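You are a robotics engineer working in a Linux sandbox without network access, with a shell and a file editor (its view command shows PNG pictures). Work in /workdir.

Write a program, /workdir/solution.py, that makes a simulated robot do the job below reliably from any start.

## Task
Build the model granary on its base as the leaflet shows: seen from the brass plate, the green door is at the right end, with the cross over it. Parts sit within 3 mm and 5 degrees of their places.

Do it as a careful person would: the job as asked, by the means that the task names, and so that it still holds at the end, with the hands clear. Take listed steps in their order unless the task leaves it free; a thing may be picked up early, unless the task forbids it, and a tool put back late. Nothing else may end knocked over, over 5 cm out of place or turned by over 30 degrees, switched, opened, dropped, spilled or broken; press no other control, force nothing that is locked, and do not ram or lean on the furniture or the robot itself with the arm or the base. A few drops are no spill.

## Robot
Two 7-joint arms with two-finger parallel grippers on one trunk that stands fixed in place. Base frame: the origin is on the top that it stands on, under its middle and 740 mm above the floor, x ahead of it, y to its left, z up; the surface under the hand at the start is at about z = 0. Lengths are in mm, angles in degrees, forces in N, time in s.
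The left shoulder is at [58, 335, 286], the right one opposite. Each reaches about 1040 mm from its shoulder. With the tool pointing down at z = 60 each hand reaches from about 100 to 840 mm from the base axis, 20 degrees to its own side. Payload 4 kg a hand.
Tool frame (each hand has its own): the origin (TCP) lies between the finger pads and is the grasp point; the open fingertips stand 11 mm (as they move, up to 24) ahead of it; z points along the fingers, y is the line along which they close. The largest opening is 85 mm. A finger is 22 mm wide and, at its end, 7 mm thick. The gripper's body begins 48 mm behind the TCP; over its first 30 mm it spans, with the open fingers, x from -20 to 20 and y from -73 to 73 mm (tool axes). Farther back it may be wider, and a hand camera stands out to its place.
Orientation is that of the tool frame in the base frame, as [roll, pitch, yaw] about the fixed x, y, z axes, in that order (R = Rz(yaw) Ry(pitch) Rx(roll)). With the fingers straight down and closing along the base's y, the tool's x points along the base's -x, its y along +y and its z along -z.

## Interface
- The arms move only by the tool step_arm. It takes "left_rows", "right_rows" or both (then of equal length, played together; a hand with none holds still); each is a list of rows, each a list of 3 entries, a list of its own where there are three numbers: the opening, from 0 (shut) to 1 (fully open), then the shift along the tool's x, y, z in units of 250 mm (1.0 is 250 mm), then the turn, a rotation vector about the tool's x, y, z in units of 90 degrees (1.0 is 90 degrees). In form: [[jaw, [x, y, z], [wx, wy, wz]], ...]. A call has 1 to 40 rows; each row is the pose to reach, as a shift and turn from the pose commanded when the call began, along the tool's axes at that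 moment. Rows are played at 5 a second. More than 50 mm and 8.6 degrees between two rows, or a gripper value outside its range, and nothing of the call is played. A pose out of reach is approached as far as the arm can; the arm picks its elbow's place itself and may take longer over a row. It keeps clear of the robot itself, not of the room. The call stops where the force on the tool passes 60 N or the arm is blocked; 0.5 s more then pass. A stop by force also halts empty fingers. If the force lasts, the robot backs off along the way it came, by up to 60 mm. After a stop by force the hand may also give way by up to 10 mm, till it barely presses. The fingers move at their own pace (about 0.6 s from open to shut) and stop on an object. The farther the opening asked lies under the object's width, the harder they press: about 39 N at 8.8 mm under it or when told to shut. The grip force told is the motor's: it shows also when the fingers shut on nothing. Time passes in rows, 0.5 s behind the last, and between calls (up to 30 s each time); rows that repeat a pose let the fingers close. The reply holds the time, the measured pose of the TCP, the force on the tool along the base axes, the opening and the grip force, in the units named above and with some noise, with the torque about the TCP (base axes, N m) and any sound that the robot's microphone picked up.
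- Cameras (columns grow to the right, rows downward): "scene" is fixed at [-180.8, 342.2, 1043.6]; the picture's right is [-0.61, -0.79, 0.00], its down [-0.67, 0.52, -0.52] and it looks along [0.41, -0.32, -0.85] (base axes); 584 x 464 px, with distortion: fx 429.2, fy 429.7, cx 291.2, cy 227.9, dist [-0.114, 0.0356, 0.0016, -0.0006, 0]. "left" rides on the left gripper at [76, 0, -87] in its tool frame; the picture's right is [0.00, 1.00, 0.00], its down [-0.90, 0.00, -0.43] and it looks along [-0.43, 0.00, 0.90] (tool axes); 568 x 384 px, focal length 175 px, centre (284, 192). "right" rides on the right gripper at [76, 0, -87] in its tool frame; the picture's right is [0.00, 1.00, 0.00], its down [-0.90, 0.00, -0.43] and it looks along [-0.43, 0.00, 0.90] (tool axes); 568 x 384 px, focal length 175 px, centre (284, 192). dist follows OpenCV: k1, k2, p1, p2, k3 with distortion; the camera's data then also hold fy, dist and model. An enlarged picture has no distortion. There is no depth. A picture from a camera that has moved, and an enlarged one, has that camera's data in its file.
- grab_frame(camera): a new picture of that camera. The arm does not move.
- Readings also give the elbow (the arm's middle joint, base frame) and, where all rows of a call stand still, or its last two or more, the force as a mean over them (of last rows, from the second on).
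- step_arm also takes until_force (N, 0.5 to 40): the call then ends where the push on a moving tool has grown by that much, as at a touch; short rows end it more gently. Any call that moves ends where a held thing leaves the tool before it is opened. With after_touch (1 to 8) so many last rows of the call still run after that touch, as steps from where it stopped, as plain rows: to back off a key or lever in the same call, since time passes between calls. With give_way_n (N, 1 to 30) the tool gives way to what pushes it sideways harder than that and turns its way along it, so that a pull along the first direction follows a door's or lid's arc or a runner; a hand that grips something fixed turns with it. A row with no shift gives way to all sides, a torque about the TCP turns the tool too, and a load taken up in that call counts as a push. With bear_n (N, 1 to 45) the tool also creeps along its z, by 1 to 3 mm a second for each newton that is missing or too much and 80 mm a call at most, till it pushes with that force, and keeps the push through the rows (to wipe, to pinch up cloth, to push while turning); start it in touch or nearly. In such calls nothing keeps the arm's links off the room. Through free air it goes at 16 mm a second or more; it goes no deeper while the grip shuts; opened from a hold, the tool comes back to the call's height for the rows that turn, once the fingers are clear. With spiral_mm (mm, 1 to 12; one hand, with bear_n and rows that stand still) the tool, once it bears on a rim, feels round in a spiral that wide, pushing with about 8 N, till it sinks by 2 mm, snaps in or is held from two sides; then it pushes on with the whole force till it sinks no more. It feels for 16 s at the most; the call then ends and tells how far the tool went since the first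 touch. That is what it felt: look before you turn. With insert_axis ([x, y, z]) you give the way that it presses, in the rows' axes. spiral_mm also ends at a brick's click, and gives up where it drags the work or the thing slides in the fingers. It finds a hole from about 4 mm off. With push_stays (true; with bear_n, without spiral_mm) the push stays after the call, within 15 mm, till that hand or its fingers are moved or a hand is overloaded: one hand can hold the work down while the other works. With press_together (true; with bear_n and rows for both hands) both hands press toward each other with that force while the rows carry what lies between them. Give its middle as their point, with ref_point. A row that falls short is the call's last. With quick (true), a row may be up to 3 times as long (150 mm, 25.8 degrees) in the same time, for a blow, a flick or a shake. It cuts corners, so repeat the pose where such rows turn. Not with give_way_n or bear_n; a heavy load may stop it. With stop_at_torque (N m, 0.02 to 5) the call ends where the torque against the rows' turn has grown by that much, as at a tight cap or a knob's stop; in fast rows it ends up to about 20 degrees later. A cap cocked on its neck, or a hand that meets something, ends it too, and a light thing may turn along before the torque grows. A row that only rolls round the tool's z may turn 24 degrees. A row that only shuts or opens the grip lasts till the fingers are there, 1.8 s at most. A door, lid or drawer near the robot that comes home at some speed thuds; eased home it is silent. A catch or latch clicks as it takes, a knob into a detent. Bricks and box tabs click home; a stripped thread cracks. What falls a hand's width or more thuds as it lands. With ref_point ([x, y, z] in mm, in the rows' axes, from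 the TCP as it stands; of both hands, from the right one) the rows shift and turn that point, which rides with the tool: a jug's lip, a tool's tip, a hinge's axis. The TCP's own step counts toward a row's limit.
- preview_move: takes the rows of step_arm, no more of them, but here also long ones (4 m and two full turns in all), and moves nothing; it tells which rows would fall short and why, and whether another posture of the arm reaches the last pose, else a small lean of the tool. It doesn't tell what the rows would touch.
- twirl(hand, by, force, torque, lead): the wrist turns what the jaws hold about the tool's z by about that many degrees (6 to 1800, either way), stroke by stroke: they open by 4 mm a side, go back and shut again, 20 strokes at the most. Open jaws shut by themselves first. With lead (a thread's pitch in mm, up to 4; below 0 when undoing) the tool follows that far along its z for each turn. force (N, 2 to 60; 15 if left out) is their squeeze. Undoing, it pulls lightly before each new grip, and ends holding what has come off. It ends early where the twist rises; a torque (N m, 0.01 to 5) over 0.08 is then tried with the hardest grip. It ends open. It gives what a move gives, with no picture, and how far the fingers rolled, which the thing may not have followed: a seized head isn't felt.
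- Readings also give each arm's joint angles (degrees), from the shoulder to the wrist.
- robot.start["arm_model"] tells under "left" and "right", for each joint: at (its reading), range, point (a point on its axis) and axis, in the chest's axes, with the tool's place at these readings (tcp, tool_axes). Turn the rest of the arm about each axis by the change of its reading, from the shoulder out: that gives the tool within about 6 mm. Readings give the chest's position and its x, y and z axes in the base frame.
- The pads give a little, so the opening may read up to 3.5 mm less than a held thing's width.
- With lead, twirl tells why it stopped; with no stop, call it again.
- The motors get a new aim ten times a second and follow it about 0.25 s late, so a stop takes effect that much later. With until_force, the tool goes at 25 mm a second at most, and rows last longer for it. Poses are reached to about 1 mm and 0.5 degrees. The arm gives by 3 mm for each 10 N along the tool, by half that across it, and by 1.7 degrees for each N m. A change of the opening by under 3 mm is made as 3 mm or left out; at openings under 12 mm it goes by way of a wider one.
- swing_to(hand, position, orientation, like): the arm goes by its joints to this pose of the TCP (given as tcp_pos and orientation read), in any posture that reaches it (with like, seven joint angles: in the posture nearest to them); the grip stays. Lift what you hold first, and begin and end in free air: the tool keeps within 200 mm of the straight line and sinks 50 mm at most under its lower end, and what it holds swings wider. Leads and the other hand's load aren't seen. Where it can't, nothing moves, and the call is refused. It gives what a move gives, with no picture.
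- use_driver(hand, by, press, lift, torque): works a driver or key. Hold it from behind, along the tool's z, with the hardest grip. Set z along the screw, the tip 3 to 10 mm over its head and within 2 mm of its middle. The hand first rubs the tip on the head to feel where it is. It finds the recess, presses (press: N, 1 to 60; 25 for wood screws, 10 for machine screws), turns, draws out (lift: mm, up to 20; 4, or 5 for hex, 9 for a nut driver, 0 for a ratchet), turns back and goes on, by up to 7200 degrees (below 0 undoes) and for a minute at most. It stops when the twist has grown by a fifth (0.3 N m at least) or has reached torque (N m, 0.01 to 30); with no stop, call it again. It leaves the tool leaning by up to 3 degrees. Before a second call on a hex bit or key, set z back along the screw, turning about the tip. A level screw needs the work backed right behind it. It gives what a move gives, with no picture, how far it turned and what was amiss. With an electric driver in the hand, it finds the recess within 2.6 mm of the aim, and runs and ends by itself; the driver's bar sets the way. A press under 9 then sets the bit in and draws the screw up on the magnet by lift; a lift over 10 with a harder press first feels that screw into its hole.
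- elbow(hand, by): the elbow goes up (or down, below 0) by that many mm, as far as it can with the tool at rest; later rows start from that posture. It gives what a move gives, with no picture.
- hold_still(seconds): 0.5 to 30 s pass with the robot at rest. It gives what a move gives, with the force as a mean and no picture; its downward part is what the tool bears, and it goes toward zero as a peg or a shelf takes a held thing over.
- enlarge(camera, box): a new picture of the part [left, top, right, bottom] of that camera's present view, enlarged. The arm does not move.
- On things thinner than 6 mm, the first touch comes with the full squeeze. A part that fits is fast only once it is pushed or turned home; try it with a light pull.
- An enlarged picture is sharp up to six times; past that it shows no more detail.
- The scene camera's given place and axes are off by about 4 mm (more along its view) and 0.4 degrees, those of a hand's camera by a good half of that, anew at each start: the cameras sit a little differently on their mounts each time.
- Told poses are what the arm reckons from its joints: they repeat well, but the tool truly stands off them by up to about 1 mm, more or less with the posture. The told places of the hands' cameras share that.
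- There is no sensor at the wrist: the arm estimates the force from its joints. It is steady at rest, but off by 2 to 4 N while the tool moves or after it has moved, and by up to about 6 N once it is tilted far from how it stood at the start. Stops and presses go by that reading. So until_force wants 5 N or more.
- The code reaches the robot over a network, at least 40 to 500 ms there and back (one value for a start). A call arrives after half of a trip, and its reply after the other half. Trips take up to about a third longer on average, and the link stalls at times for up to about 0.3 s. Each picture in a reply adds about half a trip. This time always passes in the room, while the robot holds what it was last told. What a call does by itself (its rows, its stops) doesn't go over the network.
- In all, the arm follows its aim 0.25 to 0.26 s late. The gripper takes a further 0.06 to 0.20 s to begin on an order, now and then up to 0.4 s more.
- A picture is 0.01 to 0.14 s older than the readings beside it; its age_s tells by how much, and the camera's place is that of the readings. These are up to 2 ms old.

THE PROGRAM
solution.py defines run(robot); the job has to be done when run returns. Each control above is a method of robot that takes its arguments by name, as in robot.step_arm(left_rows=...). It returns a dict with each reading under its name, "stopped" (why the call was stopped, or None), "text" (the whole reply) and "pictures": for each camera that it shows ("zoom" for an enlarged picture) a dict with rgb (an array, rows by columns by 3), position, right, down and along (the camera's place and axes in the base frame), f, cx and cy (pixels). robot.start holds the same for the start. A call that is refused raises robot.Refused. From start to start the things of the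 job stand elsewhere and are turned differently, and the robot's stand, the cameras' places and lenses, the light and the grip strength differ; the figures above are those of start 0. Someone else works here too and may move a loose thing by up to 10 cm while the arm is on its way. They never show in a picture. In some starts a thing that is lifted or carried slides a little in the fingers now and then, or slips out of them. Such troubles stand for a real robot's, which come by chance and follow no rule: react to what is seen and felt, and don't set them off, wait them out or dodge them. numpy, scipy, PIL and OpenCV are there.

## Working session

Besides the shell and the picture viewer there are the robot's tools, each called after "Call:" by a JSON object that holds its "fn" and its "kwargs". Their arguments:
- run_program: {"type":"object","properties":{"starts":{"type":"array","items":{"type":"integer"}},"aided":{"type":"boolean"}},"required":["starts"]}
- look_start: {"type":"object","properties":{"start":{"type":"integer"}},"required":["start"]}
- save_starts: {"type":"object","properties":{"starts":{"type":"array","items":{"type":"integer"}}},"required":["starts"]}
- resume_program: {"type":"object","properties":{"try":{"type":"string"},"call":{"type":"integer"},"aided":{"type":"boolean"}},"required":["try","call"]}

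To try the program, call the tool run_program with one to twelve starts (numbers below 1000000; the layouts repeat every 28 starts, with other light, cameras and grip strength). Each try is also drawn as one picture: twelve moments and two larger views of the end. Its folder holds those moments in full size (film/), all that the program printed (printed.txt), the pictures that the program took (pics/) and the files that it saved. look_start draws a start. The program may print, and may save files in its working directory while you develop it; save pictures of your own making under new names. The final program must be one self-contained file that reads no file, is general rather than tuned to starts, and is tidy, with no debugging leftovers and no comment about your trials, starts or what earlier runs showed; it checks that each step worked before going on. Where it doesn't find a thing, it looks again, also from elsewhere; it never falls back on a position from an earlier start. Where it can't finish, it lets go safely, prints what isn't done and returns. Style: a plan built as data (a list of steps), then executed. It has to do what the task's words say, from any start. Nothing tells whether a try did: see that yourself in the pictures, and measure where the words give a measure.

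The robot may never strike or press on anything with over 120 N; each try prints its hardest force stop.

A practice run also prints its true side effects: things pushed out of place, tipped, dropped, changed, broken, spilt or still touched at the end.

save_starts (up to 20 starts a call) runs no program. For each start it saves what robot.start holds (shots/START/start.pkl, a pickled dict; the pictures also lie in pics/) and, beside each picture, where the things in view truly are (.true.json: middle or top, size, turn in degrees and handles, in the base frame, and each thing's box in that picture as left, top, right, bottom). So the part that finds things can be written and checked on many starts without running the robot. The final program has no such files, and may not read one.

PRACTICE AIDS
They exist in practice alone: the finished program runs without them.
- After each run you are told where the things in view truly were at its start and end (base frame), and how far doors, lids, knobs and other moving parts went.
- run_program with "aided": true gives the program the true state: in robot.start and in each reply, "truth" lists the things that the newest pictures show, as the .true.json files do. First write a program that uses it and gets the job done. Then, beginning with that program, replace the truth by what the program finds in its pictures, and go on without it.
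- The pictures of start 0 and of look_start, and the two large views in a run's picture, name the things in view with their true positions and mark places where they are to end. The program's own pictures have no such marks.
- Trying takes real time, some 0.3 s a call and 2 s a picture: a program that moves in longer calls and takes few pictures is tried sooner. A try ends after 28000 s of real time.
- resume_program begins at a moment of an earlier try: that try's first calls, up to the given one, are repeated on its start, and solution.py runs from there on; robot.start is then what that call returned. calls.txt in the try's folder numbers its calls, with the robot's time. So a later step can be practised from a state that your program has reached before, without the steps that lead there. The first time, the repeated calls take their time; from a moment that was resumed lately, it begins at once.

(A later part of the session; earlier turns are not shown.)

```bash
cd /workdir; wc -l src/*.py; cat build.sh; cat e10.py; cat devlog.py
```

```text
  223 src/a_geom.py
   30 src/b_grip.py
  116 src/c_parts.py
  206 src/d_fit.py
   47 src/e_table.py
  208 src/f_arm.py
  139 src/g_find.py
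  307 src/h_cell.py
  161 src/i_plan.py
   20 src/j_steps.py
  256 src/k_build.py
 1713 total
#!/bin/sh
cd /workdir; cat src/*.py > core.py
def run(robot):
    robot=Spy(robot); pickle.dump(robot.start,open('start.pkl','wb'))
    b=Builder(robot)
    try:
        b.prepare(); log('missing',[t.kind.name for t in b.cell.things if t.lost],[offset(np.eye(4),a.mount) for a in b.cell.arms])
        for st in PLAN: b.do(st)
    except Trouble as t: print('GAVE UP',t)
    except Exception: print('CRASH'); log(traceback.format_exc())
    keep(b,'end'); _print('built',len(b.built)-1,'t %.0f'%NOW[0],' | '.join(SUMMARY)[-500:])


# ---- dev only
import pickle, time, sys, os, traceback, base64, zlib
np.set_printoptions(precision=2, suppress=True, linewidth=200)
KINDS = {k.name: k for k in list(globals().values()) if isinstance(k, Kind)}
SHAPES = {id(k.shape): k.name for k in KINDS.values()}
ARMS, CALLS, NOW, SAVE = [], [0], [0.0], [True]
_print, SUMMARY = print, []
def log(*a):
    with open('log.txt', 'a') as f: _print('[%d %.0fs]' % (CALLS[0], NOW[0]), *a, file=f)
def print(*a):
    log('PRINT', *a); SUMMARY.append('%d:' % CALLS[0] + ' '.join(map(str, a)).replace('the ', '')[:60])
class Spy:
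    def __init__(s, r):
        s.r, s.start, s.Refused = r, r.start, r.Refused
    def __getattr__(s, n):
        def call(**k):
            CALLS[0] += 1
            rep = getattr(s.r, n)(**k)
            NOW[0] = rep.get('time', NOW[0])
            if rep.get('stopped') or 'sound' in rep.get('text', ''):
                log('  ', n, 'STOP', (rep.get('stopped') or '')[:110], [l for l in rep['text'].split('\n') if 'sound' in l])
            if k.get('bear_n'): log('   BEAR', {a: b for a, b in rep.items() if not a.startswith(('left_', 'right_', 'chest')) and a not in ('text', 'pictures', 'truth', 'time')})
            if n == 'preview_move' and any('short' in a for a in rep): log('   preview', rep['text'][:260].replace('\n', ' | '))
            with open('replies.txt', 'a') as f: _print('#%d' % CALLS[0], n, {a: (len(b) if a.endswith('rows') else b) for a, b in k.items()}, rep.get('text'), file=f)
            s.last = rep
            return rep
        return call
def viewdict(v):
    return dict(jpg=cv2.imencode('.png', v.rgb)[1], pose=v.told, focus=v.focus, centre=v.centre, mount=inverse(v.told) @ v.pose, tint=v.tint, **getattr(v, 'extra', {}))
_enlarge = Arm.enlarge
def enlarge(self, box_):
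    before = self.pose
    v = _enlarge(self, box_)
    v.extra = dict(hand=self.name, tool=self.pose, width=self.width, arms=[(a.pose, a.elbow, a.width) for a in ARMS], n=CALLS[0],
                   load=self.load and (self.load.kind.name, self.held), before=before)
    if SAVE[0]:
        os.makedirs('views', exist_ok=True); pickle.dump(viewdict(v), open('views/%04d.pkl' % CALLS[0], 'wb'))
    return v
Arm.enlarge = enlarge
_init = Arm.__init__
def init(self, *a):
    _init(self, *a); ARMS.append(self)
Arm.__init__ = init
FITS = []
_fit = fit
def fit(body, views, others, wide, fine):
    f = _fit(body, views, others, wide, fine)
    if len(views) <= 3 and sys._getframe(1).f_code.co_name not in ('recognise', 'review'):
        FITS.append(dict(kind=SHAPES.get(id(body.shape)), prior=body.pose, pose=f.pose, views=[v.extra['n'] for v in views], wide=wide, fine=fine, support=f.support,
                         others=[(SHAPES[id(b.shape)], b.pose) for b in others if id(b.shape) in SHAPES], who=sys._getframe(1).f_code.co_name, screens=[len(v.screens) for v in views]))
        log('   fit#%d' % (len(FITS) - 1), FITS[-1]['who'], FITS[-1]['kind'], 'moved', offset(body.pose, f.pose), 'su %.2f n %d' % (f.support, f.count))
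        pickle.dump(FITS, open('fits.pkl', 'wb'))
    return f
def wrap_method(cls, name, before=None, after=None):
    old = getattr(cls, name)
    def new(self, *a, **k):
        if before: before(self, *a, **k)
        r = old(self, *a, **k)
        if after: after(self, r, *a, **k)
        return r
    setattr(cls, name, new)
def tilt_of(p): return np.degrees(np.arccos(np.clip(-p[2, 2], -1, 1)))
wrap_method(Builder, 'take_hold', lambda s, part, leg: log(' pick', part.kind.name, part.pose[:3, 3], leg.arm.name, 'cost %.1f tilt %.0f width %.1f' % (leg.cost, tilt_of(leg.pick.tool), leg.grasp.width), 'exit', leg.pick.exit, 'to', leg.site.pose[:3, 3]))
wrap_method(Builder, 'descend', None, lambda s, r, arm, tool, step: log('   descend short %.1f' % r, 'err', offset(tool, arm.pose), 'F', arm.force))
wrap_method(Arm, 'set_jaw', None, lambda s, r, w: log('   jaw %.1f -> %.1f %.0fN' % (w, s.width, s.squeeze), 'F', s.force) if s.squeeze > 5 else None)
wrap_method(Builder, 'check', None, lambda s, r, arm, part, step: log(' placed', step.name, 'off', offset(s.site(step).pose, part.pose), 'in base', (inverse(s.built['base'].pose) @ part.pose)[:3, 3]))
wrap_method(Arm, 'home_in', None, lambda s, r, goal, *a: log('   home_in err', offset(goal, s.pose)))
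wrap_method(Arm, 'watch_load', lambda s, stopped: log('   SLIP', s.load.kind.name, 'at', (s.pose @ s.held)[:3, 3], 'width %.1f' % s.width) if s.load and (s.width < s.grasp.width - 4 or 'left the tool' in (stopped or '')) else None)
wrap_method(Cell, 'search', lambda s, t: log(' search', t.kind.name, t.pose[:3, 3]), lambda s, r, t: log(' found', t.kind.name, t.pose[:3, 3], 'up', t.pose[:3, 2], 'lost', [t.kind.name for t in s.things if t.lost]))
wrap_method(Builder, 'attempt', lambda s, step: (keep(s, step.name), log('STEP', step.name)))
wrap_method(Builder, 'recover', lambda s, thing: keep(s, 'recover'))
def snapshot(b):
    T = b.cell.things
    ix = lambda t: None if t is None else T.index(t)
    return dict(calls=CALLS[0], things=[(t.kind.name, t.pose, t.place, ix(t.carrier)) for t in T], lost=[t.lost for t in T], more=[{k: v for k, v in t.__dict__.items() if k not in ('kind', 'shape', 'carrier')} for t in T], built={n: ix(t) for n, t in b.built.items()},
                cell={k: getattr(b.cell, k) for k in ('corners', 'bounds')}, rests=[b.cell.rests[a] for a in b.cell.arms],
                arms=[dict({k: v for k, v in a.__dict__.items() if k not in ('robot', 'column', 'load', 'grasp')}, load=ix(a.load), grasp=a.grasp and tuple(a.grasp)) for a in b.cell.arms])
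def restore(robot, start, S):
    robot.start = start
    b = Builder(robot); c = b.cell
    c.things = [Thing(KINDS[n], p) for n, p, _, _ in S['things']]
    for t, (_, _, place, k) in zip(c.things, S['things']): t.place, t.carrier = place, None if k is None else c.things[k]
    [setattr(t, 'lost', l) or setattr(t, 'sunk', 12.0 * bool(t.carrier)) for t, l in zip(c.things, S['lost'])]; [t.__dict__.update(d) for t, d in zip(c.things, S.get('more', ()))]; b.built = {n: c.things[k] for n, k in S['built'].items()}
    c.__dict__.update(S['cell']); c.rests = dict(zip(c.arms, S['rests']))
    for a, d in zip(c.arms, S['arms']):
        a.__dict__.update(d); a.load = None if d['load'] is None else c.things[d['load']]; a.grasp = d['grasp'] and Grasp(*d['grasp'])
    CALLS[0] = S['calls']
    return b
def keep(b, name):
    os.makedirs('states', exist_ok=True); pickle.dump(snapshot(b), open('states/%04d_%s.pkl' % (CALLS[0], name.replace(' ', '_')), 'wb'))
```

```bash
cd /workdir; cat src/a_geom.py src/b_grip.py src/c_parts.py
```

```text
"""Build the model granary on its base, as its leaflet shows.

The hand cameras survey the table, and every thing is found by matching its known shape.  Each part
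is then measured, picked up, measured again in the hand beside its seat, lowered by feel and checked.
Lengths are in mm and angles in degrees; a pose is a 4 x 4 matrix in the robot's base frame.
"""
import functools
import itertools
from collections import namedtuple

import cv2
import numpy as np
from scipy import ndimage
from scipy.spatial import ConvexHull, cKDTree
from scipy.spatial.transform import Rotation

UP = np.array([0.0, 0.0, 1.0])
DOWN = np.diag([-1.0, 1.0, -1.0, 1.0])


class Trouble(Exception):
    """A step did not work."""


class Lost(Trouble):
    """A thing is not where it was last seen."""

    def __init__(self, thing, how="is not where it was"):
        super().__init__(f"the {thing.kind.name} {how}")
        self.thing = thing


# ---------------------------------------------------------------- poses

def shift(x=0.0, y=0.0, z=0.0):
    pose = np.eye(4)
    pose[:3, 3] = x, y, z
    return pose


def turn(x=0.0, y=0.0, z=0.0):
    """The pose turned by a rotation vector."""
    pose = np.eye(4)
    pose[:3, :3] = Rotation.from_rotvec([x, y, z], degrees=True).as_matrix()
    return pose


def inverse(pose):
    back = np.eye(4)
    back[:3, :3] = pose[:3, :3].T
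    back[:3, 3] = -pose[:3, 3] @ pose[:3, :3]
    return back


def carry(pose, points):
    return np.asarray(points, float) @ pose[:3, :3].T + pose[:3, 3]


def nudge(pose, move):
    """The pose shifted by move[:3] and turned about its own origin by move[3:], in base axes."""
    moved = turn(*move[3:]) @ pose
    moved[:3, 3] = pose[:3, 3] + move[:3]
    return moved


def offset(start, end):
    """The move that nudges one pose into another."""
    spin = Rotation.from_matrix(end[:3, :3] @ start[:3, :3].T).as_rotvec(degrees=True)
    return np.concatenate([end[:3, 3] - start[:3, 3], spin])


def apart(start, end):
    """Distance and angle between two poses."""
    move = offset(start, end)
    return np.linalg.norm(move[:3]), np.linalg.norm(move[3:])


def unit(vectors):
    return vectors / (np.linalg.norm(vectors, axis=-1, keepdims=True) + 1e-12)


def bearing(vector):
    return np.degrees(np.arctan2(vector[1], vector[0]))


def wrap(angle):
    return (angle + 180.0) % 360.0 - 180.0


# ---------------------------------------------------------------- shapes

def box(x, y, z):
    """Corners of a box; each extent is a pair of bounds or a centred width."""
    spans = [span if np.ndim(span) else (-span / 2, span / 2) for span in (x, y, z)]
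    return np.array(list(itertools.product(*spans)), float)


def oblong(width, depth, z, x=0.0, y=0.0):
    return np.array([[x + a * width / 2, y + b * depth / 2, z] for a, b in ((-1, -1), (1, -1), (1, 1), (-1, 1))])


def circle(diameter, z, x=0.0, y=0.0, sides=24):
    angles = np.arange(sides) * 2 * np.pi / sides
    return np.column_stack([x + diameter / 2 * np.cos(angles), y + diameter / 2 * np.sin(angles), np.full(sides, z)])


def loft(*outlines):
    return np.vstack(outlines)


def slab(x, profile):
    """A (y, z) profile drawn out along x."""
    return np.array([[end, y, z] for end in x for y, z in profile], float)


def mirrored(points, axis):
    return points * np.where(np.arange(3) == axis, -1, 1)


class Solid:
    """A convex piece, as its face planes and the edges between them."""

    def __init__(self, corners):
        hull = ConvexHull(corners)
        self.corners = hull.points[hull.vertices]
        self.planes = np.unique(hull.equations.round(5) + 0.0, axis=0)
        self.centre = (self.corners.min(0) + self.corners.max(0)) / 2
        self.radius = np.linalg.norm(self.corners - self.centre, axis=1).max()
        self.triangles = hull.points[hull.simplices]
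        self.edges = []
        for face, others in enumerate(hull.neighbors):
            for k, other in enumerate(others):
                normals = hull.equations[[face, other], :3]
                if other > face and normals[0] @ normals[1] < 0.99999:
                    self.edges.append([*hull.points[np.delete(hull.simplices[face], k)], *normals])
        self.edges = np.array(self.edges)

    def distance(self, points):
        """At most the distance to the surface; below zero inside."""
        return (points @ self.planes[:, :3].T + self.planes[:, 3]).max(-1)

    def blocks(self, eye, points):
        """Which of the points this piece hides from the eye."""
        start = self.planes[:, :3] @ eye + self.planes[:, 3] + 0.15
        slope = (points - eye) @ self.planes[:, :3].T
        reach = -start / np.where(np.abs(slope) < 1e-9, 1e-9, slope)
        enter = np.where(slope <= -1e-9, reach, 0.0).max(1)
        leave = np.where(slope > -1e-9, reach, 1.0).min(1)
        return np.maximum(enter, 0.0) < np.minimum(leave, 1.0)


class Shape:
    """Convex pieces, and marks: outlines of holes and panels, each with the normal of its face."""

    def __init__(self, pieces, marks=()):
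        self.solids = [Solid(piece) for piece in pieces]
        self.corners = np.vstack([solid.corners for solid in self.solids])
        self.centre = (self.corners.min(0) + self.corners.max(0)) / 2
        self.radius = np.linalg.norm(self.corners - self.centre, axis=1).max()
        edges = [edge for solid in self.solids for edge in solid.edges]
        edges += [[a, b, normal, normal] for outline, normal in marks for a, b in zip(outline, np.roll(outline, 1, 0))]
        self.edges = np.array(edges, float)
        self._skins = {}

    def distance(self, points):
        return np.min([solid.distance(points) for solid in self.solids], axis=0)

    def skin(self, spacing):
        """Points spread over the surface."""
        if spacing not in self._skins:
            points = []
            for a, b, c in np.vstack([solid.triangles for solid in self.solids]):
                steps = int(np.ceil(max(np.linalg.norm(side) for side in (b - a, c - a, c - b)) * 2 / spacing))
                i, j = np.triu_indices(steps + 1)
                points.append(a + np.outer(i, b - a) / steps + np.outer(steps - j, c - a) / steps)
            points = np.vstack([self.corners] + points)
            first = np.unique(np.round(points / spacing), axis=0, return_index=True)[1]
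            self._skins[spacing] = points[np.union1d(first, np.arange(len(self.corners)))]
        return self._skins[spacing]


Body = namedtuple("Body", "shape pose")


def lowest(body):
    return carry(body.pose, body.shape.corners)[:, 2].min()


def strut(start, end, diameter):
    """A round bar between two points."""
    across = unit(np.cross(end - start, [0.1, 0.2, 1.0]))
    ring = circle(diameter, 0.0, sides=8)[:, :2] @ [across, np.cross(unit(end - start), across)]
    return loft(start + ring, end + ring)


def hidden(eye, points, bodies):
    """Which of the points the bodies hide from the eye."""
    covered = np.zeros(len(points), bool)
    rays = unit(points - eye)
    for shape, pose in bodies:
        near = np.linalg.norm(np.cross(rays, carry(pose, shape.centre) - eye), axis=1) < shape.radius
        near &= ~covered
        if near.any():
            back = inverse(pose)
            local_eye, local = carry(back, eye), carry(back, points[near])
            covered[near] = np.any([solid.blocks(local_eye, local) for solid in shape.solids], axis=0)
    return covered


def clearance(points, bodies, enough):
    """How near the points come to the bodies, if that is less than enough."""
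    least = enough
    for shape, pose in bodies:
        near = np.linalg.norm(points - carry(pose, shape.centre), axis=1) < shape.radius + least
        if near.any():
            local = carry(inverse(pose), points[near])
            for solid in shape.solids:
                close = local[np.linalg.norm(local - solid.centre, axis=1) < solid.radius + least]
                if len(close):
                    least = min(least, solid.distance(close).min())
    return least


# ---------------------------------------------------------------- the gripper

OPENING = 85.0
WRIST = 309.5
_grippers = {}


def fingertip(width):
    """How far the fingertips stand ahead of the TCP at an opening."""
    return 24.2 - 57.15 + np.sqrt(57.15 ** 2 - (width / 2 - 5.3) ** 2)


def gripper(width):
    """The hand's shape at an opening, as (fingers, everything behind them)."""
    width = round(2 * width) / 2
    if width not in _grippers:
        y, z = width / 2, fingertip(width)
        finger = [box(22, (y, y + 7.5), (z - 37.5, z)), box(16, (y + 7.5, y + 14.5), (z - 40, z - 7))]
        linkage = slab((-19.5, 19.5), [(y + 1, z - 39), (y + 17, z - 38), (y + 34, z - 47), (73, -70), (70, -96), (8, -80)])
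        hand = [linkage, mirrored(linkage, 1), box(40, 84, (-95, -47)),
                loft(circle(80, -85, sides=10), circle(80, -230, sides=10)),
                loft(circle(80, -230, sides=10), circle(110, -300, sides=10), circle(100, -360, sides=10)),
                box((-57, -30), 34, (-123, -81)), box((35, 80), 96, (-176, -135))]
        _grippers[width] = Shape(finger + [mirrored(piece, 1) for piece in finger]), Shape(hand)
    return _grippers[width]


CAMERA_CASE = Shape([box((38, 98), 28, (-125, -80))])


# ---------------------------------------------------------------- the kit

Grip = namedtuple("Grip", "point heading width depths asides", defaults=[(0, -4, 4, -7.5, 7.5)])
Grasp = namedtuple("Grasp", "tool width cost")
GAP, RACK_DEPTH = 13.0, 12.0


class Kind:
    """A sort of thing: its shape and paint, how many turns about z look alike, where fingers can take it,
    how else it may rest, and what it carries at the start."""

    def __init__(self, name, shape, paint, turns, grips=(), rests=(), cargo=()):
        self.name, self.shape, self.paint, self.grips, self.cargo = name, shape, paint, grips, cargo
        self.small = shape.radius < 50.0
        self.regrasp = 8.0 if turns > 2 else 20.0 if self.small else 1000.0
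        self.symmetries = np.array([turn(z=360.0 * k / turns) for k in range(turns)])
        self.rests = [shift(z=-carry(rest, shape.corners)[:, 2].min()) @ rest for rest in (np.eye(4), *rests)]

    def grasps(self):
        """Tool poses in the thing's frame: each grip, from either side, tilted about the line of closing."""
        skin, found = self.shape.skin(1.5 if self.small else 3.0), []
        skin = np.vstack([skin] + [carry(place, part.shape.skin(3.0)) for part, place in self.cargo])
        sides = (-90, 90) if len(self.symmetries) == 1 else (-90,)
        steepest = 140 if len(self.rests) > 1 else 90
        for rank, grip in enumerate(self.grips):
            for side, tilt, depth, aside in itertools.product(sides, range(-steepest, steepest + 1, 10), grip.depths, grip.asides):
                tips = shift(*grip.point) @ turn(z=grip.heading + side) @ DOWN @ turn(y=tilt) @ shift(aside, 0.0, depth)
                x, y, z = carry(inverse(tips), skin).T
                width = 2 * np.abs(y[(np.abs(x) < 12.5) & (z < 1.5) & (z > -39.0)]).max()
                if width < grip.width + 2.0:
                    tool = tips @ shift(z=-fingertip(width))
                    hand = [Body(gripper(width)[1], tool)] + [Body(shape, tool) for shape in gripper(width + GAP)]
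                    if clearance(skin, hand, 2.0) >= 2.0:
                        cost = (tilt / 30) ** 2 + (aside / 6) ** 2 + 0.7 * grip.depths.index(depth) + 0.4 * rank
                        found.append(Grasp(tool, width, cost))
        return found


def gable_shape(panels):
    slope = 28.0 / 47.0
    inner = [(-34.5, 0), (34.5, 0), (34.5, 94 - 34.5 * slope), (0, 94), (-34.5, 94 - 34.5 * slope)]
    rib = box((-8, -2.7), (41.75, 47), (0, 66.5))
    pieces = [slab((-2.7, 8), [(-47, 0), (47, 0), (47, 66), (0, 94), (-47, 66)]), slab((-8, -2.7), inner),
              rib, mirrored(rib, 1), box(9.4, 40, (-10, 0))]
    marks = [(np.array([[8.3, y, z] for y, z in ((left, low), (right, low), (right, high), (left, high))]), np.eye(3)[0])
             for left, right, low, high in panels]
    return Shape(pieces, marks)


def finial_shape(*top):
    return Shape([loft(oblong(5, 9, 0), box(8, 12, (1.5, 10.1))), box(16.1, 16.1, (10.1, 18.2)), *top])


SOCKETS = [(x, y) for x in (-78.0, 0.0, 78.0) for y in (-29.1, 29.1)]
ENDS = (103.8, -103.8)
ROOF_SLOPE = slab((-121.4, 121.4), [(0, 40.25), (60.2, 4.65), (58.1, 0), (0, 34.6)])
BALL = loft(*(circle(8.2 * np.cos(a), 50.2 + 4.1 * np.sin(a), sides=12) for a in np.radians(range(-75, 76, 30))))

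BASE = Kind("base", Shape([box(270, 140, (0, 22)), box(70, (-70.5, -70), (4, 19))],
                          [(oblong(15, 15, 22, x, y), UP) for x, y in SOCKETS]), "grey", 1)
PILLAR = Kind("pillar", Shape([box(13.5, 13.5, (0, 10.6)), loft(oblong(23.1, 23.1, 10.6), oblong(17.3, 17.3, 56)),
                               loft(circle(5.9, 56, sides=12), circle(5.9, 74, sides=12), circle(2.9, 77, sides=12))]),
              "grey", 4, [Grip((0, 0, 44), 0, 20.0, (14, 7))], [turn(y=angle) for angle in (93.65, 72, 50, 115)])
CAPSTONE = Kind("capstone", Shape([loft(circle(41.5, 0), circle(41.9, 7.55), circle(7.3, 10.5))], [(circle(7.3, 10.55, sides=12), UP)]),
                "grey", 24, [Grip((0, 0, 4.4), 0, 41.5, (3.2, 2.2, 1.2), (0, -4, 4, -7, 7, -9, 9))])
FLOOR = Kind("floor", Shape([box(232, 100, (0, 12)), box(47, 25, (12, 36.5))],
                            [(circle(8.2, 12, x, y, 12), UP) for x, y in SOCKETS] + [(oblong(10.4, 41, 12, x), UP) for x in ENDS]),
             "grey", 2, [Grip((0, 0, 24), 90, 25.0, (9, 5)), Grip((0, 0, 24), 0, 47.0, (9, 5))])
GABLE_GRIPS = [Grip((0, 0, 72), 0, 16.0, (14,)), Grip((0, 22, 62), 0, 16.0, (12,)), Grip((0, -22, 62), 0, 16.0, (12,))]
DOOR_GABLE = Kind("door gable", gable_shape([(-18, 18, 3.5, 59)]), "grey", 1, GABLE_GRIPS)
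PLAIN_GABLE = Kind("plain gable", gable_shape([]), "grey", 1, GABLE_GRIPS)
WALL = Kind("wall", Shape([box(199.3, 6.1, (0, 64.5))]), "red", 2, [Grip((x, 0, 54), 90, 6.1, (14, 6)) for x in (0, 35, -35, 70, -70)])
ROOF = Kind("roof", Shape([ROOF_SLOPE, mirrored(ROOF_SLOPE, 1), box(186.5, 13.8, (35, 51.2))]
                          + [box((x - 10.4, x + 10.4), 20.85, (35, 57.25)) for x in ENDS],
                          [(oblong(8.95, 12.9, 57.25, x), UP) for x in ENDS]), "red", 2, [Grip((0, 0, 45), 90, 13.8, (5, 3))])
CROSS = Kind("cross", finial_shape(box(7.9, 7.9, (18.2, 60)), box(7.9, 34, (40.1, 47))), "grey", 2,
             [Grip((0, 0, 44), 0, 7.9, (14, 4)), Grip((0, 0, 43.5), 90, 34.0, (9, 3))], [turn(y=angle) for angle in (95, 72, 50)])
PINNACLE = Kind("pinnacle", finial_shape(loft(box(14.1, 14.1, (18.2, 27.2)), oblong(4.8, 4.8, 47)), BALL), "grey", 2,
                [Grip((0, 0, 18), heading, 16.1, (5, 2)) for heading in (0, 90)], [turn(y=angle) for angle in (97, 72, 50)])
GABLE_RACK = Kind("gable rack", Shape([box(210, 70, (0, 16.6))], [(oblong(9, 13, 16.6, x), UP) for x in (-82, 82)]), "wood", 2,
                  [Grip((x, 0, 10), 90, 70.0, (6, 2)) for x in (92, 75)], cargo=[(PLAIN_GABLE, turn(z=yaw) @ shift(28, 0, 16.6)) for yaw in (0, 180)])
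WALL_RACK = Kind("wall rack", Shape([box(221.3, 70.6, (0, 16.4))]), "wood", 2,
                 [Grip((x, 0, 10), 90, 70.6, (6, 2)) for x in (102,)], cargo=[(WALL, shift(0, y, 6.7)) for y in (-20, 20)])
TRAY = Kind("tray", Shape([box(149.5, 93, (0, 16.4))]), "wood", 2)
LEAFLET = Kind("leaflet", Shape([slab((-212.5, 212.5), [(-95, 0), (95, 0), (0, 283)])]), "grey", 2)
MAST = Shape([loft(circle(96, 0, sides=12), circle(96, 100, sides=12)), box((-110, 84), 70, (98, 125)),
              loft(circle(46, 125, sides=8), circle(46, 700, -60, sides=8))])


Panel = namedtuple("Panel", "name inner outer normal area hue")


def lattice(xs, ys, zs):
    return np.array(list(itertools.product(xs, ys, zs)), float)


BRASS_PLATE = Panel("brass plate", lattice(range(-28, 29, 8), [-70.6], (9, 11.5, 14)), lattice((-70, -60, -50, 50, 60, 70), [-70.6], (9, 11.5, 14)),
                    np.array([0.0, -1.0, 0.0]), 1050.0, np.array([1.0, 0.0, -1.0]))
GREEN_DOOR = Panel("green door", lattice([8.4], (-10, -4, 4, 10), range(12, 53, 8)), lattice([8.4], (-38, -30, 30, 38), range(12, 53, 8)),
                   np.array([1.0, 0.0, 0.0]), 2000.0, np.array([-1.0, 1.0, 0.0]))


class Thing:
    """One thing on the table, where it was last seen."""

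    def __init__(self, kind, pose):
        self.kind, self.shape, self.pose = kind, kind.shape, pose
        self.place = self.carrier = self.home = None
        self.lost, self.refusals, self.sunk = False, 0, 0.0

    @property
    def body(self):
        return Body(self.shape, self.pose)
```

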